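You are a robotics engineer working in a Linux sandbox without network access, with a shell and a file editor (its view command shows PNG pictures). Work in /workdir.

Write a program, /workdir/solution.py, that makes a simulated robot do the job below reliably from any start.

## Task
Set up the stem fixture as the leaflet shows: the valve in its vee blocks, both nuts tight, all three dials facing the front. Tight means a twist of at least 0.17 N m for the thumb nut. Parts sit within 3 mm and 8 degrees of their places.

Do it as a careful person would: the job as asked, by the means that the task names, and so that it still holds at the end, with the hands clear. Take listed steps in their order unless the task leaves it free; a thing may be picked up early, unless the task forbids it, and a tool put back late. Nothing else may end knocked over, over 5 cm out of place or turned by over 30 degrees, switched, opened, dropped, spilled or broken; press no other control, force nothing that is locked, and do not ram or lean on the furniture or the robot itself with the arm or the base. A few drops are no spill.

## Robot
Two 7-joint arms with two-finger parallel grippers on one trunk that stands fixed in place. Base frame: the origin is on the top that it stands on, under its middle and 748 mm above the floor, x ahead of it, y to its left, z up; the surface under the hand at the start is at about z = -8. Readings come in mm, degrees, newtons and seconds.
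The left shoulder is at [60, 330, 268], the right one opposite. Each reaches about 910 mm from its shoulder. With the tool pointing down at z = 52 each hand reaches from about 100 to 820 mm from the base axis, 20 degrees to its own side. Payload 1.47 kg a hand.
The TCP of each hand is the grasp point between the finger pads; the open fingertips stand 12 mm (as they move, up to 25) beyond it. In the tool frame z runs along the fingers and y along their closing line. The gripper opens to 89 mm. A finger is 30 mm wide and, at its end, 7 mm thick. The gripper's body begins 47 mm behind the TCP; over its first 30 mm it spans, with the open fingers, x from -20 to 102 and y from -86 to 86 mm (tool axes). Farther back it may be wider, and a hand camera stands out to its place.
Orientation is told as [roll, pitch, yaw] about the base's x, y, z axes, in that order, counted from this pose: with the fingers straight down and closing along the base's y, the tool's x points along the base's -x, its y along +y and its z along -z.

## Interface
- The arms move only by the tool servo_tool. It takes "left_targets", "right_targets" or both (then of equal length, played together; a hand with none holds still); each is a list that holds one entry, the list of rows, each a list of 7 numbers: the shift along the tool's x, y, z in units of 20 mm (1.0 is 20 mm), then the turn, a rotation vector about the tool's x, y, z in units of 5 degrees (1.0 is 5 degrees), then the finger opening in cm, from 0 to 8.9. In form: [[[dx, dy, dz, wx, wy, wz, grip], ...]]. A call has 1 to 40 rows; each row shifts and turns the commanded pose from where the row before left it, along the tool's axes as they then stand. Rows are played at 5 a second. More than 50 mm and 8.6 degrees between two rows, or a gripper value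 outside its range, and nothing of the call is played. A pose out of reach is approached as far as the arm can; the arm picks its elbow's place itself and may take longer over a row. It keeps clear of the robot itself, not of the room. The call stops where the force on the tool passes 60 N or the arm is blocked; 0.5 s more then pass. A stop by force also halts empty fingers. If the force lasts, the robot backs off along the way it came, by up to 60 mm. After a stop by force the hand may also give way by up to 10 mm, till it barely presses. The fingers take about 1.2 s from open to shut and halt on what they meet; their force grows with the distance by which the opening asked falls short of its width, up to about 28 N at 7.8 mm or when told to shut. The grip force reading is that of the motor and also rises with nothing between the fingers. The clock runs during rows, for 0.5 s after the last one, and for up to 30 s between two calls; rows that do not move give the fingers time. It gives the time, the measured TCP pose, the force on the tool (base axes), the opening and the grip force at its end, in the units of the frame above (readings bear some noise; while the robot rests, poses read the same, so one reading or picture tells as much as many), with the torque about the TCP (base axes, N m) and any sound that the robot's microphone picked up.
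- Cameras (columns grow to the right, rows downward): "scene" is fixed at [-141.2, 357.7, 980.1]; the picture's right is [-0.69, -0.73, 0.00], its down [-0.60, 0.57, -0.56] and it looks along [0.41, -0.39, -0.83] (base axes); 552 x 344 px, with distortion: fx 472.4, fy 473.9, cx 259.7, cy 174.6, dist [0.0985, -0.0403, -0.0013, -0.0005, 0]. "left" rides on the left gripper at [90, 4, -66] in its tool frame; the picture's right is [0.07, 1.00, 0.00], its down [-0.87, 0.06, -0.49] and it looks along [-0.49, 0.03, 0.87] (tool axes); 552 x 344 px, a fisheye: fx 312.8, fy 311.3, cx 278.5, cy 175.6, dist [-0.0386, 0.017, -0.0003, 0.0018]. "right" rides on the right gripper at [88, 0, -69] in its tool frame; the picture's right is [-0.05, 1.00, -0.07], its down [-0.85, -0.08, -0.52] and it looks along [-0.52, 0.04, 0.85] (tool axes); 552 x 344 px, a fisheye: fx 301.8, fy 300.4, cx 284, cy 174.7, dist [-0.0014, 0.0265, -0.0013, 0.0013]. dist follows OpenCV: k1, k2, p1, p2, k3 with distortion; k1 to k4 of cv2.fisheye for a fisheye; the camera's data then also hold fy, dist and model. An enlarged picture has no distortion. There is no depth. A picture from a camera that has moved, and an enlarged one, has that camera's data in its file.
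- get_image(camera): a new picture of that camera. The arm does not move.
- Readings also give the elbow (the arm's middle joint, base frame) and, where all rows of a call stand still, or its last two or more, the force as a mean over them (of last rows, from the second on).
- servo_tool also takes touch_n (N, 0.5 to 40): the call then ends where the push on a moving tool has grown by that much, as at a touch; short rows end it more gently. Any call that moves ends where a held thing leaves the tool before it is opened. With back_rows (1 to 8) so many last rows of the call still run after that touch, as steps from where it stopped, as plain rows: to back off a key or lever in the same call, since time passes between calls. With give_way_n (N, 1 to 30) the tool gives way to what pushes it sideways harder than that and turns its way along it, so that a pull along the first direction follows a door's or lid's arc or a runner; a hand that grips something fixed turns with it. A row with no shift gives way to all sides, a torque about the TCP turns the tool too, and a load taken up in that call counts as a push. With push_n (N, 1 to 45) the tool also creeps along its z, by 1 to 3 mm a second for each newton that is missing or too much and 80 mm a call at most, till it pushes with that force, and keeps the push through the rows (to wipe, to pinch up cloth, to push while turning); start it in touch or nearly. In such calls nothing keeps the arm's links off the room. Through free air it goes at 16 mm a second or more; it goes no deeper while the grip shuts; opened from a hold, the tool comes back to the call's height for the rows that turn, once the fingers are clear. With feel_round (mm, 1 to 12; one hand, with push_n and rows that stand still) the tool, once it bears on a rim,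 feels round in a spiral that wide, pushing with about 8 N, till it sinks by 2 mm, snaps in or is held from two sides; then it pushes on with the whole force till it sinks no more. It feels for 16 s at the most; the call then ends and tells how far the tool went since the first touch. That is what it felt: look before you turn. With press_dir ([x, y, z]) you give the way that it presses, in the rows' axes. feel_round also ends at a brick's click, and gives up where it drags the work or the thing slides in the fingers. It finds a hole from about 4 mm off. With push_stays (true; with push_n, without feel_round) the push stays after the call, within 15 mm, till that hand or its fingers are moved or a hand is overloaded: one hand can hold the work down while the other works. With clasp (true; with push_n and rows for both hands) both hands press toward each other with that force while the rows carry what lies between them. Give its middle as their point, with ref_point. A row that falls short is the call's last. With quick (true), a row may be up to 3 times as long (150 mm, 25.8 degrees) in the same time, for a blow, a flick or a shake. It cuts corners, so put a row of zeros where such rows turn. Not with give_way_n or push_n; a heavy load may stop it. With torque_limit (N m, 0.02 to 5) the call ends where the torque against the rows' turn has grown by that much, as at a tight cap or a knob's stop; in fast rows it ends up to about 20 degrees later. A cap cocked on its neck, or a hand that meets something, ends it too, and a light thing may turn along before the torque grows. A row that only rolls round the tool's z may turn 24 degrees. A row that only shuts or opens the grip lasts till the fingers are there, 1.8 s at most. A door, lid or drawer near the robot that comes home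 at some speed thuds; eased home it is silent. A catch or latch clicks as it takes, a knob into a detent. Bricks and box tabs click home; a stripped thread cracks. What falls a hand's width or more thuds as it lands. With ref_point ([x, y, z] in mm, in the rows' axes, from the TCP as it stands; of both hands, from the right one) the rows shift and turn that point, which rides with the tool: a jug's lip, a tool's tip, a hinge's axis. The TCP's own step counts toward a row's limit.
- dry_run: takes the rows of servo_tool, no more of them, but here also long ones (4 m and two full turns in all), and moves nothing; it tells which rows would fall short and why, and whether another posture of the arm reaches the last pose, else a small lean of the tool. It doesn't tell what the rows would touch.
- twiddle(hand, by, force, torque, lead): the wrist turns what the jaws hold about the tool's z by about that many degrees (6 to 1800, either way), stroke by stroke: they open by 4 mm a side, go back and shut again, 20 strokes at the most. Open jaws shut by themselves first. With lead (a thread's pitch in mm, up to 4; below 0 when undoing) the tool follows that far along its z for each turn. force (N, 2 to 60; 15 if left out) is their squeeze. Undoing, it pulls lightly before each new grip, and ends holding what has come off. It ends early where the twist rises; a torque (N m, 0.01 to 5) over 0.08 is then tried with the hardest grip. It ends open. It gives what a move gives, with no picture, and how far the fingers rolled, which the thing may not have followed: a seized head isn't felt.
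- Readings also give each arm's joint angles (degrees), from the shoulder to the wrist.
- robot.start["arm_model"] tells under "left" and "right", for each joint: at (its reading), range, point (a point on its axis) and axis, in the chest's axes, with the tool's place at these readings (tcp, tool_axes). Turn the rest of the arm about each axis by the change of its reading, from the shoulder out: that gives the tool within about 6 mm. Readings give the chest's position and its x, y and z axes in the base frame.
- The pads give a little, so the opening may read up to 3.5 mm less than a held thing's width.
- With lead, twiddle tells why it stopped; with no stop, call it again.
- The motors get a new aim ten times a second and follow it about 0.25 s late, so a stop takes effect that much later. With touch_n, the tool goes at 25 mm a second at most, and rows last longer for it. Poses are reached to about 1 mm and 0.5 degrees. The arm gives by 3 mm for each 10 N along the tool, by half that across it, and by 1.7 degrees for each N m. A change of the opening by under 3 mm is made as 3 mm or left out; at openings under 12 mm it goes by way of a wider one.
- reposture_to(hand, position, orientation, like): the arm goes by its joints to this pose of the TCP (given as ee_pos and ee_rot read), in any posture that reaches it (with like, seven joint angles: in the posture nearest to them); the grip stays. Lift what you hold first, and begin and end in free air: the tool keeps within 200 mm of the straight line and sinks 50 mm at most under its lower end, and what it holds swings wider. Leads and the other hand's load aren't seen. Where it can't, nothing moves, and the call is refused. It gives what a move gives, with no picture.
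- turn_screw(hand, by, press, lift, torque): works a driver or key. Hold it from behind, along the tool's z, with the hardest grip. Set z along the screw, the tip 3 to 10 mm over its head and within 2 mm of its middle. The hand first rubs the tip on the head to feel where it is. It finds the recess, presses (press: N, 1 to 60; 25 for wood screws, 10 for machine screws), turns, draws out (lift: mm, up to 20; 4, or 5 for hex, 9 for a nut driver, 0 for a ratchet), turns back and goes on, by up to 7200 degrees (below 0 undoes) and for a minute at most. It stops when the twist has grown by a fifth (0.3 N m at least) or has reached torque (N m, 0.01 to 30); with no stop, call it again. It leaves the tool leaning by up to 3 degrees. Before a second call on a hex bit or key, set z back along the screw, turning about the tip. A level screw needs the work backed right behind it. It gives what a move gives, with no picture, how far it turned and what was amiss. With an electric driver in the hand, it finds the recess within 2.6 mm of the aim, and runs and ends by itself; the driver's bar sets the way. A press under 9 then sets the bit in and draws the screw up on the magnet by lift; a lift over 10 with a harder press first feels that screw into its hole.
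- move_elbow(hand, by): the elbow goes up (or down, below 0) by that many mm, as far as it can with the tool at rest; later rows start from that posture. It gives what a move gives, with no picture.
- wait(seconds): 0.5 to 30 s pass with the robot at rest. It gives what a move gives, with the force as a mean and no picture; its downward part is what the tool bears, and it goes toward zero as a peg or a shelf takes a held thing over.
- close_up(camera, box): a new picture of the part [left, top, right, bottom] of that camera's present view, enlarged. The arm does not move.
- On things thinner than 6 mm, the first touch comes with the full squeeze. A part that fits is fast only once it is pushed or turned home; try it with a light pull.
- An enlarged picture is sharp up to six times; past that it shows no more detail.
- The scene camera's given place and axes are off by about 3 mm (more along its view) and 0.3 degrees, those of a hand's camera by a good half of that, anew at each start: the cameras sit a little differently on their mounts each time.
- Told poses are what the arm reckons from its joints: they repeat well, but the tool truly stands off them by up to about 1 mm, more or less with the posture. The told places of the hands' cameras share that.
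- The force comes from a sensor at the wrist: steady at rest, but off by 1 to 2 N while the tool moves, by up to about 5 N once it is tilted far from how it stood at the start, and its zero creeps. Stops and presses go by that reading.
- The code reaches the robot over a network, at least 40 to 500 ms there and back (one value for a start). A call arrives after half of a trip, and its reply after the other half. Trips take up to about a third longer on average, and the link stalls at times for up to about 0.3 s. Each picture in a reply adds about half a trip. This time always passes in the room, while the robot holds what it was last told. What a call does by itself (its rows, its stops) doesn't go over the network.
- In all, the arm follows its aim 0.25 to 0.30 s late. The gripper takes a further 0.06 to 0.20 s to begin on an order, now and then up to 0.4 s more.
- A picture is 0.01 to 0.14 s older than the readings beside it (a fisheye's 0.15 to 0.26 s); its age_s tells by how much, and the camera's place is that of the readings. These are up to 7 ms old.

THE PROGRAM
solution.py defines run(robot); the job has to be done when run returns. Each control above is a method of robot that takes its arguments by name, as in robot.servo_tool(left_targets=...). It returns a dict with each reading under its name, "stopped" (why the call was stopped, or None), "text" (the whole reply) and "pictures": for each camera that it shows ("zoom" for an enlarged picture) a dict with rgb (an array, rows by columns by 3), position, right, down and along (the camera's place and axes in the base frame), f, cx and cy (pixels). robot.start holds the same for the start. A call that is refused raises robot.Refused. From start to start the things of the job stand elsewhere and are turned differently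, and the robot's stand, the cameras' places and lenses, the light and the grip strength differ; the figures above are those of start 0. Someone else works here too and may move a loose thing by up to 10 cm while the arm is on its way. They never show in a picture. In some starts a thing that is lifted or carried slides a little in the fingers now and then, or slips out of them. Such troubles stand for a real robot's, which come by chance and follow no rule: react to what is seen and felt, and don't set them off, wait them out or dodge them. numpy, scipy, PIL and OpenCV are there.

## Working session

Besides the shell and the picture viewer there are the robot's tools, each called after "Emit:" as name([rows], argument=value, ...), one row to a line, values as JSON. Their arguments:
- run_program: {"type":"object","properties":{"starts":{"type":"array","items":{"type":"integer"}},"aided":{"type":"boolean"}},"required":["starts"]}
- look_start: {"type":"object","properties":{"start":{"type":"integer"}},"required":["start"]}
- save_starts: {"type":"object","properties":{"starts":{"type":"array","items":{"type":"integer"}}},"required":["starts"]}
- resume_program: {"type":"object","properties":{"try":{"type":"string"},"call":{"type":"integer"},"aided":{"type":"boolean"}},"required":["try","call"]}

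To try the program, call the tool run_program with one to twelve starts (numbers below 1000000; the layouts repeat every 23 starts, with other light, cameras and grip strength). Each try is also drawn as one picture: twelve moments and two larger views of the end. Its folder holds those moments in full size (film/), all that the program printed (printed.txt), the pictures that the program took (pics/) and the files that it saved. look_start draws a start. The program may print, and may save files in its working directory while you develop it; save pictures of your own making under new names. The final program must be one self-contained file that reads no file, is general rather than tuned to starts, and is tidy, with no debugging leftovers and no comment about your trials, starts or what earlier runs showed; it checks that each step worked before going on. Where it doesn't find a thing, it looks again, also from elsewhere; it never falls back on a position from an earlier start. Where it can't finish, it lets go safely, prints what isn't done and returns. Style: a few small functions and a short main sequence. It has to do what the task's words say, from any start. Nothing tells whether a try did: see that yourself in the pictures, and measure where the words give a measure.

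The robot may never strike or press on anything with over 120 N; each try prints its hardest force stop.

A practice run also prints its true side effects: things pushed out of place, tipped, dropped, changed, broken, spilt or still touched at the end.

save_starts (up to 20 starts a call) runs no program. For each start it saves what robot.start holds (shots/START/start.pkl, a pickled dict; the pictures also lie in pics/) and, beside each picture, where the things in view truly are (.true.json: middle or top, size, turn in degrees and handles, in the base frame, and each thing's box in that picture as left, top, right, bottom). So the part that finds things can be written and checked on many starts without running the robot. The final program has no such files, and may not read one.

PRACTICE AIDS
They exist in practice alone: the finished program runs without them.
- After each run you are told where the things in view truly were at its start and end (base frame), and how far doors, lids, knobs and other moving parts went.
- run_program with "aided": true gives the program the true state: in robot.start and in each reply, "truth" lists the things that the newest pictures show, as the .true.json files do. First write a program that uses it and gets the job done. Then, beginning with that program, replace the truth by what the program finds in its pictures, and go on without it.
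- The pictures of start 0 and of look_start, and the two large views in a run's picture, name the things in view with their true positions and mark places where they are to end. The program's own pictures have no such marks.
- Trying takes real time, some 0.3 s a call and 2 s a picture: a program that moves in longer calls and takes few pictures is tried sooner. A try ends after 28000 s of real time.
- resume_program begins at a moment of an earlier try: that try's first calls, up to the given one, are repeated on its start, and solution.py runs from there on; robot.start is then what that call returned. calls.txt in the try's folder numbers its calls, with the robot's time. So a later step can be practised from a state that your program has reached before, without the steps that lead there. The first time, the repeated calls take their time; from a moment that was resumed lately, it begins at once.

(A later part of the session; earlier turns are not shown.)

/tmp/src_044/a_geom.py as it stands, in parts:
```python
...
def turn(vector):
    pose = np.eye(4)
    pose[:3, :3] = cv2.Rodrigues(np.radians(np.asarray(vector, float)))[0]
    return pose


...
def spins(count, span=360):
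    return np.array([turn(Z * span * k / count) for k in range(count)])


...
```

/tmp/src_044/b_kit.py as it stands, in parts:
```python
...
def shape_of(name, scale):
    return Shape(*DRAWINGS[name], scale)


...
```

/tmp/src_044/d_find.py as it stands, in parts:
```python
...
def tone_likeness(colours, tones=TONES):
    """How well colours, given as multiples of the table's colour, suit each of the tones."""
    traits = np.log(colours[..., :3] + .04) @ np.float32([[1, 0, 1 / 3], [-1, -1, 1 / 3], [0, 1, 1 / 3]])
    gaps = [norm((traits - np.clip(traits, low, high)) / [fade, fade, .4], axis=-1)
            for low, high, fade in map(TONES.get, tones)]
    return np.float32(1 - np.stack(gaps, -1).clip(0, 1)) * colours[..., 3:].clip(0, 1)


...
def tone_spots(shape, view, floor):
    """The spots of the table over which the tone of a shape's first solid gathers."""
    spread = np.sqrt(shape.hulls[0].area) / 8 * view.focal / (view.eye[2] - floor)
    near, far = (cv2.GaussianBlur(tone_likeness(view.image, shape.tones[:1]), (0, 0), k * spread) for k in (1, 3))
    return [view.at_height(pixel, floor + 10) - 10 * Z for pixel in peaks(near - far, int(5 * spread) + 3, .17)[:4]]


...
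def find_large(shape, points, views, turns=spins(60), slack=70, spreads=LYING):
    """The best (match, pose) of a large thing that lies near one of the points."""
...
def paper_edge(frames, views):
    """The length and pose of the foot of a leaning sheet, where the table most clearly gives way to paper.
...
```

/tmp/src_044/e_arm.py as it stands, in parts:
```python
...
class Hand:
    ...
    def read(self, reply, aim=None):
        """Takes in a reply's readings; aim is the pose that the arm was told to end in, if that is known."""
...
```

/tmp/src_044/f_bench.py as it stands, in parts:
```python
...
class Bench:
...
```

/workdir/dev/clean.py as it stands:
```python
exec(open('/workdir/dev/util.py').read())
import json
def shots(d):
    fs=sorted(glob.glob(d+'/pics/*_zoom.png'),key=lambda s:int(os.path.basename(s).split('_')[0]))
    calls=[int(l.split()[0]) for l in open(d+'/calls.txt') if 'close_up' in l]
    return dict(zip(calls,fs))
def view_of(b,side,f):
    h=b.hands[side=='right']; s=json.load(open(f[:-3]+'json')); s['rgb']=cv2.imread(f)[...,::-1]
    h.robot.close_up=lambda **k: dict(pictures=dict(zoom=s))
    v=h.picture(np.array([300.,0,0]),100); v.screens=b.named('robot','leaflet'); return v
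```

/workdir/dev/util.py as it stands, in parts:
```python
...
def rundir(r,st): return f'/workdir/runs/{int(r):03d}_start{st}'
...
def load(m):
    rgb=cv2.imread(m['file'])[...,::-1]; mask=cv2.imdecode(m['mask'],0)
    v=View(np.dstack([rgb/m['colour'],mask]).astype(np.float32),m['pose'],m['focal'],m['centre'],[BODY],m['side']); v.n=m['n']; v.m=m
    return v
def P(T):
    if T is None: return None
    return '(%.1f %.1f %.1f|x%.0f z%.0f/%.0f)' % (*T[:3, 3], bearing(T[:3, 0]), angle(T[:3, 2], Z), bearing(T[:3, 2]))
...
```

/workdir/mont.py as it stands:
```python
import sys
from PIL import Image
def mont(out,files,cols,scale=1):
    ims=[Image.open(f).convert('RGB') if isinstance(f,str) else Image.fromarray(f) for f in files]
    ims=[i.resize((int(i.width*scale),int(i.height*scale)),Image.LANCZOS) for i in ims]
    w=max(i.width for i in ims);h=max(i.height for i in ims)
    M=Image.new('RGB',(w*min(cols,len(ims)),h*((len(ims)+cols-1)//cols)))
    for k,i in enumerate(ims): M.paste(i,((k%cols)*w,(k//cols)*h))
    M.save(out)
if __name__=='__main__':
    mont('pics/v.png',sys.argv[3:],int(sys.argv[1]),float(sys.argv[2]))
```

Emit:
run_program(starts=[1012,1013,1014,1015,1016,1017,1018,1019,1020,1021,1022,1029])

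```text
start 1012: the program ran to its end; ended at 1327 s after 624 calls; force stops 0; side effects: none; picture: runs/045_start1012/film.png
truly, at the start (base frame, mm): vee block middle [266.0, 415.0, 8.0], turned -97.0 degrees; end stop middle [509.0, 274.0, 11.0], turned -79.0 degrees; spacer pillar middle [273.0, 158.0, 17.0], turned -9.0 degrees; vee block middle [318.0, 98.0, 8.0], turned -71.0 degrees; end stop middle [242.0, 42.0, 11.0], turned 67.0 degrees; spacer pillar middle [189.0, 171.0, 17.0], turned 163.0 degrees; gauge bridge middle [443.0, 99.0, -2.0], turned -74.0 degrees; setting valve middle [291.0, -403.0, 20.0], turned -92.0 degrees; gauge bush middle [484.0, -202.0, 1.0], turned -180.0 degrees; dial gauge middle [415.0, -171.0, 6.0], turned 140.0 degrees; gauge bush middle [306.0, -226.0, 1.0], turned -104.0 degrees; dial gauge middle [184.0, -116.0, 1.0], turned 111.0 degrees; gauge bush middle [251.0, -157.0, 1.0], turned -40.0 degrees; dial gauge middle [406.0, -513.0, 6.0], turned 82.0 degrees; thumb nut middle [223.0, 340.0, -1.0], turned -143.0 degrees; thumb nut middle [284.0, 237.0, -1.0], turned 113.0 degrees
truly, at the end (base frame, mm): vee block middle [320.0, -99.0, 27.0], turned 92.0 degrees; end stop middle [316.0, 22.0, 30.0], turned -144.0 degrees; spacer pillar middle [316.0, 48.0, 36.0], turned -91.0 degrees; vee block middle [318.0, -13.0, 27.0], turned -88.0 degrees; end stop middle [321.0, -124.0, 30.0], turned 129.0 degrees; spacer pillar middle [323.0, -161.0, 36.0], turned 161.0 degrees; gauge bridge middle [319.0, -56.0, 66.0], turned -88.0 degrees; setting valve middle [319.0, -51.0, 39.0], turned 2.0 degrees; gauge bush middle [318.0, -12.0, 71.0], turned -141.0 degrees; dial gauge middle [317.0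, -12.0, 86.0], turned -88.0 degrees; gauge bush middle [319.0, -55.0, 71.0], turned -96.0 degrees; dial gauge middle [320.0, -99.0, 85.0], turned -88.0 degrees; gauge bush middle [320.0, -98.0, 71.0], turned -124.0 degrees; dial gauge middle [319.0, -55.0, 85.0], turned -88.0 degrees; thumb nut middle [322.0, -161.0, 79.0], turned 153.0 degrees; thumb nut middle [315.0, 49.0, 79.0], turned 50.0 degrees

start 1013: the program ran to its end; ended at 1628 s after 801 calls; force stops 0; side effects: none; picture: runs/045_start1013/film.png
truly, at the start (base frame, mm): vee block middle [222.0, 224.0, 6.0], turned -99.0 degrees; end stop middle [375.0, 105.0, 9.0], turned -50.0 degrees; spacer pillar middle [361.0, 34.0, 15.0], turned 14.0 degrees; vee block middle [371.0, 187.0, 6.0], turned -112.0 degrees; end stop middle [410.0, 26.0, 9.0], turned -155.0 degrees; spacer pillar middle [224.0, 74.0, 15.0], turned 131.0 degrees; gauge bridge middle [574.0, 410.0, -4.0], turned 48.0 degrees; setting valve middle [270.0, -281.0, 18.0], turned -128.0 degrees; gauge bush middle [385.0, -77.0, 0.0], turned 142.0 degrees; dial gauge middle [423.0, -23.0, -1.0], turned 137.0 degrees; gauge bush middle [80.0, -158.0, -1.0], turned -54.0 degrees; dial gauge middle [519.0, -246.0, -1.0], turned 92.0 degrees; gauge bush middle [453.0, -104.0, -1.0], turned 78.0 degrees; dial gauge middle [190.0, -162.0, -1.0], turned -51.0 degrees; thumb nut middle [242.0, 399.0, -3.0], turned -122.0 degrees; thumb nut middle [290.0, 335.0, -3.0], turned -57.0 degrees
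truly, at the end (base frame, mm): vee block middle [289.0, -27.0, 25.0], turned -95.0 degrees; end stop middle [286.0, -51.0, 28.0], turned -110.0 degrees; spacer pillar middle [283.0, -88.0, 34.0], turned -66.0 degrees; vee block middle [296.0, 59.0, 25.0], turned -94.0 degrees; end stop middle [299.0, 95.0, 28.0], turned -100.0 degrees; spacer pillar middle [301.0, 120.0, 34.0], turned 112.0 degrees; gauge bridge middle [292.0, 17.0, 64.0], turned -95.0 degrees; setting valve middle [293.0, 23.0, 37.0], turned -4.0 degrees; gauge bush middle [289.0, -27.0, 69.0], turned 103.0 degrees; dial gauge middle [291.0, 17.0, 83.0], turned -95.0 degrees; gauge bush middle [296.0, 59.0, 69.0], turned -59.0 degrees; dial gauge middle [288.0, -26.0, 83.0], turned -95.0 degrees; gauge bush middle [292.0, 17.0, 69.0], turned 91.0 degrees; dial gauge middle [296.0, 59.0, 83.0], turned -95.0 degrees; thumb nut middle [283.0, -88.0, 77.0], turned 34.0 degrees; thumb nut middle [301.0, 121.0, 77.0], turned 150.0 degrees

start 1014: the program ran to its end; ended at 38 s after 31 calls; force stops 0; side effects: none; picture: runs/045_start1014/film.png
truly, at the start (base frame, mm): vee block middle [265.0, 102.0, 15.0], turned -81.0 degrees; end stop middle [443.0, -40.0, 17.0], turned 149.0 degrees; spacer pillar middle [353.0, 191.0, 24.0], turned -114.0 degrees; vee block middle [390.0, -44.0, 15.0], turned -34.0 degrees; end stop middle [162.0, 152.0, 17.0], turned 76.0 degrees; spacer pillar middle [133.0, 95.0, 24.0], turned -84.0 degrees; gauge bridge middle [483.0, 351.0, 4.0], turned 124.0 degrees; setting valve middle [233.0, -425.0, 27.0], turned -126.0 degrees; gauge bush middle [473.0, 13.0, 8.0], turned 29.0 degrees; dial gauge middle [426.0, -140.0, 7.0],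 turned -91.0 degrees; gauge bush middle [466.0, -435.0, 8.0], turned -171.0 degrees; dial gauge middle [452.0, -303.0, 7.0], turned 175.0 degrees; gauge bush middle [339.0, -323.0, 16.0], turned -98.0 degrees; dial gauge middle [369.0, -303.0, 14.0], turned 132.0 degrees; thumb nut middle [234.0, 194.0, 5.0], turned -94.0 degrees; thumb nut middle [454.0, 140.0, 5.0], turned 59.0 degrees
truly, at the end (base frame, mm): vee block middle [265.0, 102.0, 15.0], turned -81.0 degrees; end stop middle [443.0, -40.0, 17.0], turned 149.0 degrees; spacer pillar middle [353.0, 191.0, 24.0], turned -114.0 degrees; vee block middle [390.0, -44.0, 15.0], turned -34.0 degrees; end stop middle [162.0, 152.0, 17.0], turned 76.0 degrees; spacer pillar middle [133.0, 95.0, 24.0], turned -84.0 degrees; gauge bridge middle [483.0, 351.0, 4.0], turned 124.0 degrees; setting valve middle [233.0, -425.0, 27.0], turned -126.0 degrees; gauge bush middle [473.0, 13.0, 8.0], turned 29.0 degrees; dial gauge middle [426.0, -140.0, 7.0], turned -91.0 degrees; gauge bush middle [466.0, -435.0, 8.0], turned -171.0 degrees; dial gauge middle [452.0, -303.0, 7.0], turned 175.0 degrees; gauge bush middle [339.0, -323.0, 16.0], turned -98.0 degrees; dial gauge middle [369.0, -303.0, 14.0], turned 132.0 degrees; thumb nut middle [234.0, 194.0, 5.0], turned -94.0 degrees; thumb nut middle [454.0, 140.0, 5.0], turned 59.0 degrees
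Not done: vee block, vee block, end stop, end stop, valve, pillar, pillar, bridge, nut, nut, bush, bush, bush, dial, dial, dial (the leaflet is not to be seen).

start 1015: the program ran to its end; ended at 1536 s after 781 calls; force stops 0; side effects: none; picture: runs/045_start1015/film.png
truly, at the start (base frame, mm): vee block middle [179.0, 154.0, 15.0], turned -107.0 degrees; end stop middle [194.0, 266.0, 18.0], turned -97.0 degrees; spacer pillar middle [287.0, 404.0, 24.0], turned 50.0 degrees; vee block middle [471.0, 165.0, 15.0], turned -71.0 degrees; end stop middle [454.0, 234.0, 18.0], turned 8.0 degrees; spacer pillar middle [109.0, 55.0, 24.0], turned -9.0 degrees; gauge bridge middle [494.0, 320.0, 5.0], turned -178.0 degrees; setting valve middle [289.0, -276.0, 27.0], turned -121.0 degrees; gauge bush middle [404.0, -270.0, 16.0], turned 96.0 degrees; dial gauge middle [233.0, -179.0, 8.0], turned 14.0 degrees; gauge bush middle [513.0, -285.0, 8.0], turned -6.0 degrees; dial gauge middle [487.0, -88.0, 8.0], turned 154.0 degrees; gauge bush middle [280.0, -444.0, 8.0], turned 86.0 degrees; dial gauge middle [203.0, -293.0, 8.0], turned 140.0 degrees; thumb nut middle [220.0, 298.0, 6.0], turned -81.0 degrees; thumb nut middle [358.0, 426.0, 6.0], turned 152.0 degrees
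truly, at the end (base frame, mm): vee block middle [312.0, -12.0, 34.0], turned -92.0 degrees; end stop middle [311.0, -37.0, 37.0], turned -167.0 degrees; spacer pillar middle [310.0, -74.0, 43.0], turned 94.0 degrees; vee block middle [315.0, 74.0, 34.0], turned -92.0 degrees; end stop middle [316.0, 110.0, 37.0], turned -44.0 degrees; spacer pillar middle [316.0, 136.0, 43.0], turned 78.0 degrees; gauge bridge middle [313.0, 30.0, 73.0], turned 88.0 degrees; setting valve middle [313.0, 36.0, 46.0], turned -2.0 degrees; gauge bush middle [312.0, -13.0, 78.0], turned -171.0 degrees; dial gauge middle [313.0, 30.0, 93.0], turned -92.0 degrees; gauge bush middle [313.0, 30.0, 78.0], turned 58.0 degrees; dial gauge middle [314.0, 73.0, 93.0], turned -92.0 degrees; gauge bush middle [314.0, 73.0, 78.0], turned 167.0 degrees; dial gauge middle [311.0, -12.0, 93.0], turned -91.0 degrees; thumb nut middle [310.0, -74.0, 86.0], turned -151.0 degrees; thumb nut middle [317.0, 135.0, 86.0], turned 81.0 degrees

start 1016: the program ran to its end; ended at 1989 s after 915 calls; force stops 0; side effects: none; picture: runs/045_start1016/film.png
truly, at the start (base frame, mm): vee block middle [113.0, 84.0, 6.0], turned -60.0 degrees; end stop middle [153.0, 254.0, 9.0], turned -128.0 degrees; spacer pillar middle [227.0, 325.0, 15.0], turned 32.0 degrees; vee block middle [292.0, 108.0, 6.0], turned -126.0 degrees; end stop middle [417.0, 114.0, 9.0], turned -75.0 degrees; spacer pillar middle [346.0, 78.0, 15.0], turned 74.0 degrees; gauge bridge middle [480.0, 179.0, -4.0], turned 170.0 degrees; setting valve middle [297.0, -419.0, 18.0], turned 6.0 degrees; gauge bush middle [231.0, -240.0, 0.0], turned -120.0 degrees; dial gauge middle [419.0, -272.0, 0.0],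 turned -21.0 degrees; gauge bush middle [392.0, -54.0, 0.0], turned 148.0 degrees; dial gauge middle [222.0, -408.0, -1.0], turned -37.0 degrees; gauge bush middle [238.0, -105.0, 0.0], turned -87.0 degrees; dial gauge middle [467.0, -184.0, -1.0], turned 138.0 degrees; thumb nut middle [143.0, 171.0, -3.0], turned -77.0 degrees; thumb nut middle [291.0, 275.0, -3.0], turned -49.0 degrees
truly, at the end (base frame, mm): vee block middle [309.0, -128.0, 25.0], turned -86.0 degrees; end stop middle [311.0, -153.0, 28.0], turned -168.0 degrees; spacer pillar middle [314.0, -190.0, 34.0], turned -23.0 degrees; vee block middle [304.0, -41.0, 25.0], turned -86.0 degrees; end stop middle [302.0, -6.0, 28.0], turned -116.0 degrees; spacer pillar middle [300.0, 20.0, 34.0], turned 78.0 degrees; gauge bridge middle [307.0, -85.0, 65.0], turned 94.0 degrees; setting valve middle [306.0, -80.0, 37.0], turned -86.0 degrees; gauge bush middle [305.0, -42.0, 69.0], turned -71.0 degrees; dial gauge middle [305.0, -41.0, 84.0], turned -86.0 degrees; gauge bush middle [308.0, -85.0, 69.0], turned 165.0 degrees; dial gauge middle [310.0, -128.0, 84.0], turned -86.0 degrees; gauge bush middle [310.0, -128.0, 69.0], turned 162.0 degrees; dial gauge middle [307.0, -85.0, 84.0], turned -86.0 degrees; thumb nut middle [313.0, -190.0, 77.0], turned 10.0 degrees; thumb nut middle [300.0, 20.0, 77.0], turned -37.0 degrees

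start 1017: the program ran to its end; ended at 2179 s after 842 calls; force stops 0; side effects: none; picture: runs/045_start1017/film.png
truly, at the start (base frame, mm): vee block middle [236.0, 123.0, 10.0], turned 56.0 degrees; end stop middle [291.0, 474.0, 12.0], turned 170.0 degrees; spacer pillar middle [492.0, 426.0, 19.0], turned 154.0 degrees; vee block middle [426.0, 306.0, 10.0], turned -37.0 degrees; end stop middle [445.0, 145.0, 12.0], turned 88.0 degrees; spacer pillar middle [150.0, 259.0, 19.0], turned 33.0 degrees; gauge bridge middle [487.0, 207.0, -1.0], turned 88.0 degrees; setting valve middle [234.0, -120.0, 21.0], turned -133.0 degrees; gauge bush middle [549.0, -72.0, 3.0], turned 39.0 degrees; dial gauge middle [417.0, 229.0, 3.0], turned -152.0 degrees; gauge bush middle [261.0, 7.0, 3.0], turned 166.0 degrees; dial gauge middle [163.0, 38.0, 3.0], turned -141.0 degrees; gauge bush middle [76.0, 132.0, 3.0], turned -175.0 degrees; dial gauge middle [360.0, -267.0, 10.0], turned -54.0 degrees; thumb nut middle [455.0, 574.0, 1.0], turned -53.0 degrees; thumb nut middle [412.0, 537.0, 1.0], turned 27.0 degrees
truly, at the end (base frame, mm): vee block middle [324.0, 141.0, 28.0], turned 84.0 degrees; end stop middle [337.0, 262.0, 31.0], turned 59.0 degrees; spacer pillar middle [340.0, 288.0, 37.0], turned 73.0 degrees; vee block middle [333.0, 226.0, 28.0], turned -96.0 degrees; end stop middle [322.0, 116.0, 31.0], turned 18.0 degrees; spacer pillar middle [318.0, 80.0, 37.0], turned -3.0 degrees; gauge bridge middle [329.0, 184.0, 67.0], turned 84.0 degrees; setting valve middle [329.0, 188.0, 40.0], turned -96.0 degrees; gauge bush middle [333.0, 227.0, 72.0], turned -11.0 degrees; dial gauge middle [325.0, 141.0, 87.0], turned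 -96.0 degrees; gauge bush middle [329.0, 184.0, 73.0], turned -148.0 degrees; dial gauge middle [332.0, 227.0, 86.0], turned -96.0 degrees; gauge bush middle [325.0, 141.0, 72.0], turned -176.0 degrees; dial gauge middle [330.0, 184.0, 87.0], turned -97.0 degrees; thumb nut middle [318.0, 80.0, 80.0], turned -69.0 degrees; thumb nut middle [339.0, 287.0, 80.0], turned 56.0 degrees

start 1018: the program ran to its end; ended at 2100 s after 774 calls; force stops 0; side effects: none; picture: runs/045_start1018/film.png
truly, at the start (base frame, mm): vee block middle [248.0, 142.0, 7.0], turned -85.0 degrees; end stop middle [238.0, 41.0, 10.0], turned 57.0 degrees; spacer pillar middle [200.0, 350.0, 16.0], turned -78.0 degrees; vee block middle [244.0, 179.0, 7.0], turned -79.0 degrees; end stop middle [246.0, -109.0, 10.0], turned -165.0 degrees; spacer pillar middle [364.0, 283.0, 16.0], turned -31.0 degrees; gauge bridge middle [408.0, 56.0, -3.0], turned 81.0 degrees; setting valve middle [305.0, -340.0, 19.0], turned -111.0 degrees; gauge bush middle [345.0, -345.0, 8.0], turned -30.0 degrees; dial gauge middle [394.0, -93.0, 0.0], turned 61.0 degrees; gauge bush middle [234.0, -218.0, 1.0], turned -26.0 degrees; dial gauge middle [417.0, -472.0, 0.0], turned -61.0 degrees; gauge bush middle [507.0, -206.0, 1.0], turned -99.0 degrees; dial gauge middle [476.0, -77.0, 0.0], turned 94.0 degrees; thumb nut middle [208.0, 295.0, -2.0], turned -36.0 degrees; thumb nut middle [316.0, 273.0, -2.0], turned 167.0 degrees
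truly, at the end (base frame, mm): vee block middle [296.0, 2.0, 26.0], turned -86.0 degrees; end stop middle [294.0, 38.0, 29.0], turned 90.0 degrees; spacer pillar middle [306.0, -145.0, 35.0], turned -164.0 degrees; vee block middle [302.0, -83.0, 26.0], turned -86.0 degrees; end stop middle [304.0, -108.0, 29.0], turned -71.0 degrees; spacer pillar middle [292.0, 63.0, 35.0], turned -119.0 degrees; gauge bridge middle [299.0, -41.0, 65.0], turned 94.0 degrees; setting valve middle [299.0, -34.0, 38.0], turned 4.0 degrees; gauge bush middle [299.0, -40.0, 69.0], turned 13.0 degrees; dial gauge middle [296.0, 2.0, 85.0], turned -86.0 degrees; gauge bush middle [296.0, 1.0, 71.0], turned 26.0 degrees; dial gauge middle [302.0, -83.0, 84.0], turned -86.0 degrees; gauge bush middle [302.0, -83.0, 69.0], turned 107.0 degrees; dial gauge middle [299.0, -40.0, 84.0], turned -86.0 degrees; thumb nut middle [306.0, -144.0, 77.0], turned 7.0 degrees; thumb nut middle [293.0, 63.0, 77.0], turned -126.0 degrees

start 1019: the program ran to its end; ended at 1831 s after 844 calls; force stops 0; side effects: none; picture: runs/045_start1019/film.png
truly, at the start (base frame, mm): vee block middle [439.0, -100.0, 13.0], turned 24.0 degrees; end stop middle [383.0, 7.0, 16.0], turned -77.0 degrees; spacer pillar middle [202.0, 275.0, 22.0], turned -4.0 degrees; vee block middle [327.0, 3.0, 13.0], turned -126.0 degrees; end stop middle [246.0, 138.0, 16.0], turned -145.0 degrees; spacer pillar middle [215.0, -105.0, 22.0], turned 170.0 degrees; gauge bridge middle [444.0, 263.0, 2.0], turned -72.0 degrees; setting valve middle [263.0, -490.0, 25.0], turned -117.0 degrees; gauge bush middle [235.0, -585.0, 14.0], turned 157.0 degrees; dial gauge middle [175.0, -455.0, 19.0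], turned 61.0 degrees; gauge bush middle [296.0, -572.0, 14.0], turned 144.0 degrees; dial gauge middle [494.0, -479.0, 5.0], turned -1.0 degrees; gauge bush middle [415.0, -670.0, 6.0], turned -147.0 degrees; dial gauge middle [466.0, -272.0, 5.0], turned -22.0 degrees; thumb nut middle [367.0, 87.0, 3.0], turned -88.0 degrees; thumb nut middle [340.0, 170.0, 3.0], turned -72.0 degrees
truly, at the end (base frame, mm): vee block middle [300.0, -236.0, 32.0], turned -91.0 degrees; end stop middle [300.0, -263.0, 35.0], turned -46.0 degrees; spacer pillar middle [300.0, -301.0, 42.0], turned 70.0 degrees; vee block middle [301.0, -145.0, 32.0], turned 89.0 degrees; end stop middle [302.0, -107.0, 35.0], turned -172.0 degrees; spacer pillar middle [302.0, -81.0, 42.0], turned -160.0 degrees; gauge bridge middle [301.0, -191.0, 74.0], turned -90.0 degrees; setting valve middle [301.0, -184.0, 45.0], turned -1.0 degrees; gauge bush middle [302.0, -191.0, 79.0], turned -131.0 degrees; dial gauge middle [301.0, -145.0, 94.0], turned -90.0 degrees; gauge bush middle [302.0, -145.0, 79.0], turned -158.0 degrees; dial gauge middle [301.0, -237.0, 94.0], turned -91.0 degrees; gauge bush middle [301.0, -236.0, 79.0], turned -167.0 degrees; dial gauge middle [301.0, -191.0, 94.0], turned -90.0 degrees; thumb nut middle [300.0, -302.0, 87.0], turned 93.0 degrees; thumb nut middle [302.0, -80.0, 87.0], turned 124.0 degrees

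start 1020: the program ran to its end; ended at 2685 s after 1117 calls; force stops 0; side effects: none; picture: runs/045_start1020/film.png
truly, at the start (base frame, mm): vee block middle [217.0, -47.0, 11.0], turned -96.0 degrees; end stop middle [209.0, 223.0, 14.0], turned -177.0 degrees; spacer pillar middle [226.0, 322.0, 20.0], turned 92.0 degrees; vee block middle [194.0, 16.0, 11.0], turned -125.0 degrees; end stop middle [447.0, -180.0, 14.0], turned 50.0 degrees; spacer pillar middle [510.0, 163.0, 20.0], turned 46.0 degrees; gauge bridge middle [476.0, 51.0, 1.0], turned 175.0 degrees; setting valve middle [194.0, -473.0, 23.0], turned -117.0 degrees; gauge bush middle [464.0, -502.0, 4.0], turned -5.0 degrees; dial gauge middle [148.0, -314.0, 4.0], turned 55.0 degrees; gauge bush middle [90.0, -231.0, 4.0], turned 82.0 degrees; dial gauge middle [426.0, -281.0, 4.0], turned -69.0 degrees; gauge bush middle [390.0, -230.0, 4.0], turned 171.0 degrees; dial gauge middle [290.0, -533.0, 12.0], turned -154.0 degrees; thumb nut middle [169.0, 152.0, 2.0], turned -104.0 degrees; thumb nut middle [299.0, 185.0, 2.0], turned -102.0 degrees
truly, at the end (base frame, mm): vee block middle [279.0, -210.0, 30.0], turned -95.0 degrees; end stop middle [276.0, -235.0, 33.0], turned 160.0 degrees; spacer pillar middle [273.0, -273.0, 40.0], turned -95.0 degrees; vee block middle [287.0, -121.0, 30.0], turned -95.0 degrees; end stop middle [291.0, -84.0, 33.0], turned 70.0 degrees; spacer pillar middle [294.0, -58.0, 40.0], turned -32.0 degrees; gauge bridge middle [284.0, -165.0, 71.0], turned -95.0 degrees; setting valve middle [284.0, -158.0, 43.0], turned -5.0 degrees; gauge bush middle [288.0, -121.0, 76.0], turned 95.0 degrees; dial gauge middle [280.0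, -210.0, 92.0], turned -95.0 degrees; gauge bush middle [279.0, -210.0, 77.0], turned 50.0 degrees; dial gauge middle [283.0, -165.0, 91.0], turned -96.0 degrees; gauge bush middle [284.0, -165.0, 76.0], turned -167.0 degrees; dial gauge middle [288.0, -121.0, 91.0], turned -96.0 degrees; thumb nut middle [273.0, -273.0, 84.0], turned -145.0 degrees; thumb nut middle [293.0, -58.0, 84.0], turned 170.0 degrees

start 1021: the program ran to its end; ended at 2306 s after 1117 calls; force stops 0; side effects: none; picture: runs/045_start1021/film.png
truly, at the start (base frame, mm): vee block middle [503.0, 372.0, 13.0], turned -132.0 degrees; end stop middle [380.0, 403.0, 16.0], turned -168.0 degrees; spacer pillar middle [314.0, 241.0, 22.0], turned -80.0 degrees; vee block middle [432.0, 341.0, 13.0], turned -149.0 degrees; end stop middle [267.0, 263.0, 16.0], turned -164.0 degrees; spacer pillar middle [346.0, 322.0, 22.0], turned 49.0 degrees; gauge bridge middle [498.0, 154.0, 2.0], turned 64.0 degrees; setting valve middle [93.0, -41.0, 25.0], turned 149.0 degrees; gauge bush middle [215.0, -59.0, 14.0], turned 115.0 degrees; dial gauge middle [57.0, -215.0, 6.0], turned -62.0 degrees; gauge bush middle [157.0, 182.0, 5.0], turned 136.0 degrees; dial gauge middle [85.0, 118.0, 6.0], turned -6.0 degrees; gauge bush middle [249.0, -231.0, 6.0], turned -28.0 degrees; dial gauge middle [209.0, 110.0, 25.0], turned 71.0 degrees; thumb nut middle [529.0, 420.0, 4.0], turned -93.0 degrees; thumb nut middle [572.0, 486.0, 4.0], turned -148.0 degrees
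truly, at the end (base frame, mm): vee block middle [285.0, 116.0, 33.0], turned -133.0 degrees; end stop middle [372.0, 211.0, 36.0], turned -135.0 degrees; spacer pillar middle [241.0, 68.0, 42.0], turned -107.0 degrees; vee block middle [346.0, 183.0, 33.0], turned 47.0 degrees; end stop middle [267.0, 96.0, 36.0], turned -133.0 degrees; spacer pillar middle [390.0, 231.0, 42.0], turned 90.0 degrees; gauge bridge middle [316.0, 149.0, 74.0], turned 47.0 degrees; setting valve middle [320.0, 155.0, 45.0], turned -43.0 degrees; gauge bush middle [316.0, 149.0, 79.0], turned 103.0 degrees; dial gauge middle [347.0, 183.0, 94.0], turned -133.0 degrees; gauge bush middle [285.0, 116.0, 79.0], turned -152.0 degrees; dial gauge middle [284.0, 116.0, 94.0], turned -132.0 degrees; gauge bush middle [347.0, 183.0, 79.0], turned 2.0 degrees; dial gauge middle [316.0, 150.0, 94.0], turned -132.0 degrees; thumb nut middle [390.0, 230.0, 87.0], turned 114.0 degrees; thumb nut middle [241.0, 68.0, 87.0], turned 16.0 degrees

start 1022: the program ran to its end; ended at 1540 s after 690 calls; force stops 0; side effects: none; picture: runs/045_start1022/film.png
truly, at the start (base frame, mm): vee block middle [178.0, 4.0, 10.0], turned -114.0 degrees; end stop middle [447.0, -23.0, 13.0], turned -15.0 degrees; spacer pillar middle [229.0, 231.0, 19.0], turned 136.0 degrees; vee block middle [282.0, 145.0, 10.0], turned -51.0 degrees; end stop middle [44.0, 141.0, 13.0], turned 142.0 degrees; spacer pillar middle [461.0, 77.0, 19.0], turned -63.0 degrees; gauge bridge middle [432.0, 265.0, -1.0], turned -102.0 degrees; setting valve middle [211.0, -477.0, 22.0], turned -114.0 degrees; gauge bush middle [206.0, -164.0, 3.0], turned 171.0 degrees; dial gauge middle [378.0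, -504.0, 49.0], turned -80.0 degrees; gauge bush middle [455.0, -488.0, 3.0], turned 111.0 degrees; dial gauge middle [356.0, -131.0, 22.0], turned -86.0 degrees; gauge bush middle [381.0, -213.0, 3.0], turned -102.0 degrees; dial gauge middle [519.0, -482.0, 3.0], turned 71.0 degrees; thumb nut middle [264.0, 180.0, 1.0], turned -29.0 degrees; thumb nut middle [303.0, 198.0, 1.0], turned -57.0 degrees
truly, at the end (base frame, mm): vee block middle [293.0, -74.0, 29.0], turned -89.0 degrees; end stop middle [293.0, -38.0, 32.0], turned -42.0 degrees; spacer pillar middle [295.0, -227.0, 38.0], turned 122.0 degrees; vee block middle [295.0, -163.0, 29.0], turned -89.0 degrees; end stop middle [295.0, -189.0, 32.0], turned -95.0 degrees; spacer pillar middle [292.0, -11.0, 38.0], turned -17.0 degrees; gauge bridge middle [294.0, -119.0, 70.0], turned 91.0 degrees; setting valve middle [294.0, -114.0, 42.0], turned 1.0 degrees; gauge bush middle [295.0, -163.0, 75.0], turned 98.0 degrees; dial gauge middle [295.0, -119.0, 90.0], turned -90.0 degrees; gauge bush middle [294.0, -74.0, 75.0], turned 150.0 degrees; dial gauge middle [294.0, -75.0, 90.0], turned -89.0 degrees; gauge bush middle [295.0, -118.0, 75.0], turned -64.0 degrees; dial gauge middle [294.0, -163.0, 90.0], turned -89.0 degrees; thumb nut middle [296.0, -226.0, 83.0], turned 63.0 degrees; thumb nut middle [292.0, -11.0, 83.0], turned -39.0 degrees

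start 1029: the program ran to its end; ended at 1816 s after 846 calls; force stops 0; side effects: none; picture: runs/045_start1029/film.png
truly, at the start (base frame, mm): vee block middle [238.0, 187.0, 11.0], turned -43.0 degrees; end stop middle [155.0, 435.0, 14.0], turned -36.0 degrees; spacer pillar middle [166.0, 125.0, 20.0], turned 48.0 degrees; vee block middle [330.0, 213.0, 11.0], turned -92.0 degrees; end stop middle [195.0, -64.0, 14.0], turned -85.0 degrees; spacer pillar middle [153.0, 45.0, 20.0], turned -1.0 degrees; gauge bridge middle [437.0, 273.0, 0.0], turned -82.0 degrees; setting valve middle [330.0, -214.0, 23.0], turned -111.0 degrees; gauge bush middle [370.0, -200.0, 12.0], turned 97.0 degrees; dial gauge middle [176.0, -148.0, 4.0], turned -33.0 degrees; gauge bush middle [480.0, -52.0, 4.0], turned 45.0 degrees; dial gauge middle [368.0, -327.0, 10.0], turned -57.0 degrees; gauge bush middle [443.0, -396.0, 4.0], turned -16.0 degrees; dial gauge middle [245.0, -91.0, 4.0], turned -36.0 degrees; thumb nut middle [269.0, 437.0, 2.0], turned -78.0 degrees; thumb nut middle [411.0, 459.0, 2.0], turned -59.0 degrees
truly, at the end (base frame, mm): vee block middle [317.0, 5.0, 30.0], turned -85.0 degrees; end stop middle [319.0, -20.0, 32.0], turned -159.0 degrees; spacer pillar middle [321.0, -57.0, 39.0], turned 36.0 degrees; vee block middle [310.0, 91.0, 30.0], turned -85.0 degrees; end stop middle [308.0, 128.0, 32.0], turned -101.0 degrees; spacer pillar middle [306.0, 153.0, 39.0], turned 3.0 degrees; gauge bridge middle [314.0, 49.0, 70.0], turned -86.0 degrees; setting valve middle [313.0, 55.0, 42.0], turned -136.0 degrees; gauge bush middle [312.0, 92.0, 74.0], turned 72.0 degrees; dial gauge middle [311.0, 91.0, 89.0],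 turned -86.0 degrees; gauge bush middle [314.0, 49.0, 75.0], turned 42.0 degrees; dial gauge middle [314.0, 49.0, 90.0], turned -85.0 degrees; gauge bush middle [318.0, 5.0, 74.0], turned 78.0 degrees; dial gauge middle [317.0, 5.0, 89.0], turned -86.0 degrees; thumb nut middle [322.0, -57.0, 82.0], turned 88.0 degrees; thumb nut middle [306.0, 154.0, 82.0], turned 140.0 degrees
```

```bash
cd /workdir && cat runs/045_start1014/calls.txt | head -32; ls runs/045_start1014/pics; python3 mont.py 3 1 runs/045_start1014/pics/*_zoom.png runs/045_start1014/pics/000_scene.png
```

```text
1 1.0 s move_elbow
2 1.1 s dry_run
3 2.8 s servo_tool
4 3.7 s move_elbow
5 5.3 s servo_tool
6 6.5 s move_elbow
7 8.4 s servo_tool
8 9.3 s move_elbow
9 9.4 s dry_run
10 11.0 s servo_tool
11 12.0 s move_elbow
12 13.6 s servo_tool
13 14.6 s move_elbow
14 16.4 s servo_tool
15 17.3 s move_elbow
16 18.4 s wait
17 18.5 s close_up
18 19.6 s wait
19 19.7 s close_up
20 25.0 s move_elbow
21 25.1 s dry_run
22 26.7 s servo_tool
23 27.6 s move_elbow
24 29.3 s servo_tool
25 30.2 s move_elbow
26 32.0 s servo_tool
27 33.0 s move_elbow
28 33.1 s dry_run
29 34.7 s servo_tool
30 36.3 s servo_tool
31 38.2 s servo_tool
000_left.json
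000_left.png
000_right.json
000_right.png
000_scene.json
000_scene.png
020_zoom.json
020_zoom.png
022_zoom.json
022_zoom.png
```

View /workdir/pics/v.png

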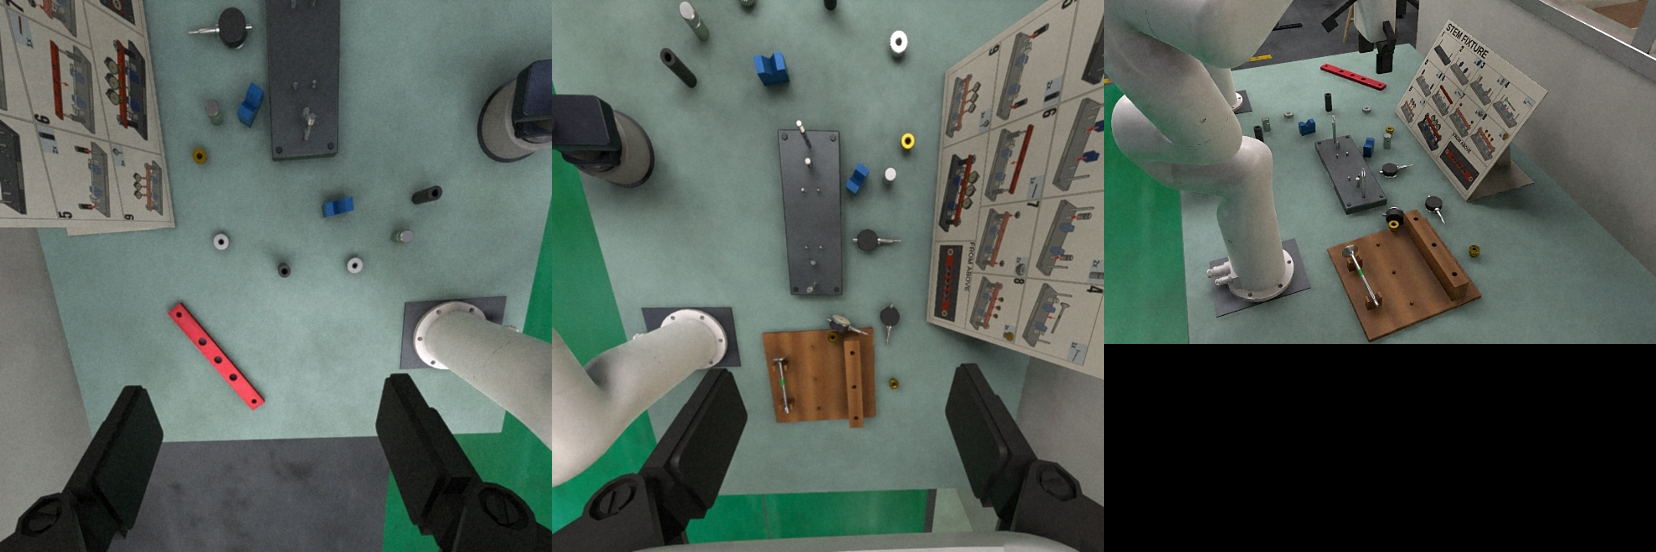

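Emit:
save_starts(starts=[1014])

```text
shots/1014: start.pkl, pics/000_scene.true.json, pics/000_right.true.json, pics/000_left.true.json
```

```bash
cd /workdir && cat > /tmp/r1014.py <<'EOF'
exec(open('/workdir/dev/clean.py').read())
class R2:
    Refused=KeyError
    def __init__(s): s.start=pickle.load(open('/workdir/shots/1014/start.pkl','rb'))
d=rundir(45,1014); S=shots(d)
b=Bench(R2())
views=[view_of(b,'left',S[17]),view_of(b,'right',S[19])]
print([h.table_colour for h in b.hands])
shape=shape_of('plate',1.02)
score,pose=find_large(shape,[p for v in views for p in tone_spots(shape,v,b.floor)],views)
print(score,P(pose))
frames = np.vstack([pose @ side @ turn(-24 * Z) @ spins(65, 48.75) for side in spins(2)])
l,p=paper_edge(frames,views); print(l,P(p))
M=np.float32([[1, 0, 1 / 3], [-1, -1, 1 / 3], [0, 1, 1 / 3]])
for v,pts in zip(views,([(160,100),(168,200),(150,40),(180,100),(190,200),(100,200),(60,100)],[(392,100),(385,200),(380,300),(370,100),(365,200),(360,300),(450,200),(500,280)])):
    im=cv2.blur(v.image,(3,3))
    for u,w in pts: print((u,w),(np.log(im[w,u,:3]+.04)@M).round(2))
ims=[np.uint8(255*np.dstack([tone_likeness(v.image,['paper','table']),0*v.image[...,3]])) for v in views]
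mont('pics/v.png',ims,2)
EOF
python3 /tmp/r1014.py; grep -n "paper" src/*.py | cut -c1-160
```

```text
[array([111., 132., 126.]), array([116., 134., 126.])]
0.5543593764043423 (314.3 -104.0 -2.0|x-91 z0/3)
106.0 (142.8 314.2 -2.0|x83 z0/3)
(160, 100) [ 0.    0.   -0.29]
(168, 200) [ 0.17 -0.05  0.02]
(150, 40) [ 0.03  0.   -0.38]
(180, 100) [-0.    0.01 -0.09]
(190, 200) [ 0. -0. -0.]
(100, 200) [ 0.18 -0.01 -0.19]
(60, 100) [ 0.84 -0.23 -1.09]
(392, 100) [ 0.15 -0.02  0.08]
(385, 200) [ 0.15 -0.05 -0.06]
(380, 300) [ 0.18 -0.06  0.01]
(370, 100) [ 0.01 -0.    0.04]
(365, 200) [-0.    0.02 -0.07]
(360, 300) [-0.   -0.01 -0.08]
(450, 200) [ 0.2  -0.04  0.04]
(500, 280) [ 0.19 -0.05 -0.05]
src/b_kit.py:42:    'leaflet': ([('paper', np.vstack([apply(LEANING, box([-202, 202], [0, 289], [0])), box([-190, 190], [190], [0])]))], []),
src/b_kit.py:46:    'wall': ([('paper', box([-1200, 1200], [255, 700], [0, 1500]))], []),
src/d_find.py:6:    'table': ((-.04, -.04, -1), (.04, .04, .3), .08), 'paper': ((.1, .04, -.2), (.35, .25, .9), .08),
src/d_find.py:202:def paper_edge(frames, views):
src/d_find.py:203:    """The length and pose of the foot of a leaning sheet, where the table most clearly gives way to paper.
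src/d_find.py:208:    maps = [np.dstack([tone_likeness(view.image, ['paper', 'table']), view.image[..., 3]]) for view in views]
src/d_find.py:215:        paper, table, seen = tones(frame, ys)
src/d_find.py:216:        votes = (paper[..., 3:] * table[..., 1:-2] * table[..., :-3]).sum(0) / seen[..., 3:].sum(0).clip(1)
src/d_find.py:220:    paper, table, seen = tones(line @ LEANING, np.arange(8, 90, 8))
src/d_find.py:221:    _, ends, _ = best_run(((paper - table).sum(0) / seen.sum(0).clip(1)).mean(1, keepdims=True) - .05)
src/g_survey.py:27:    length, pose = paper_edge(frames, views)
src/g_survey.py:36:    length, leaflet.pose = paper_edge(frames, views)
```

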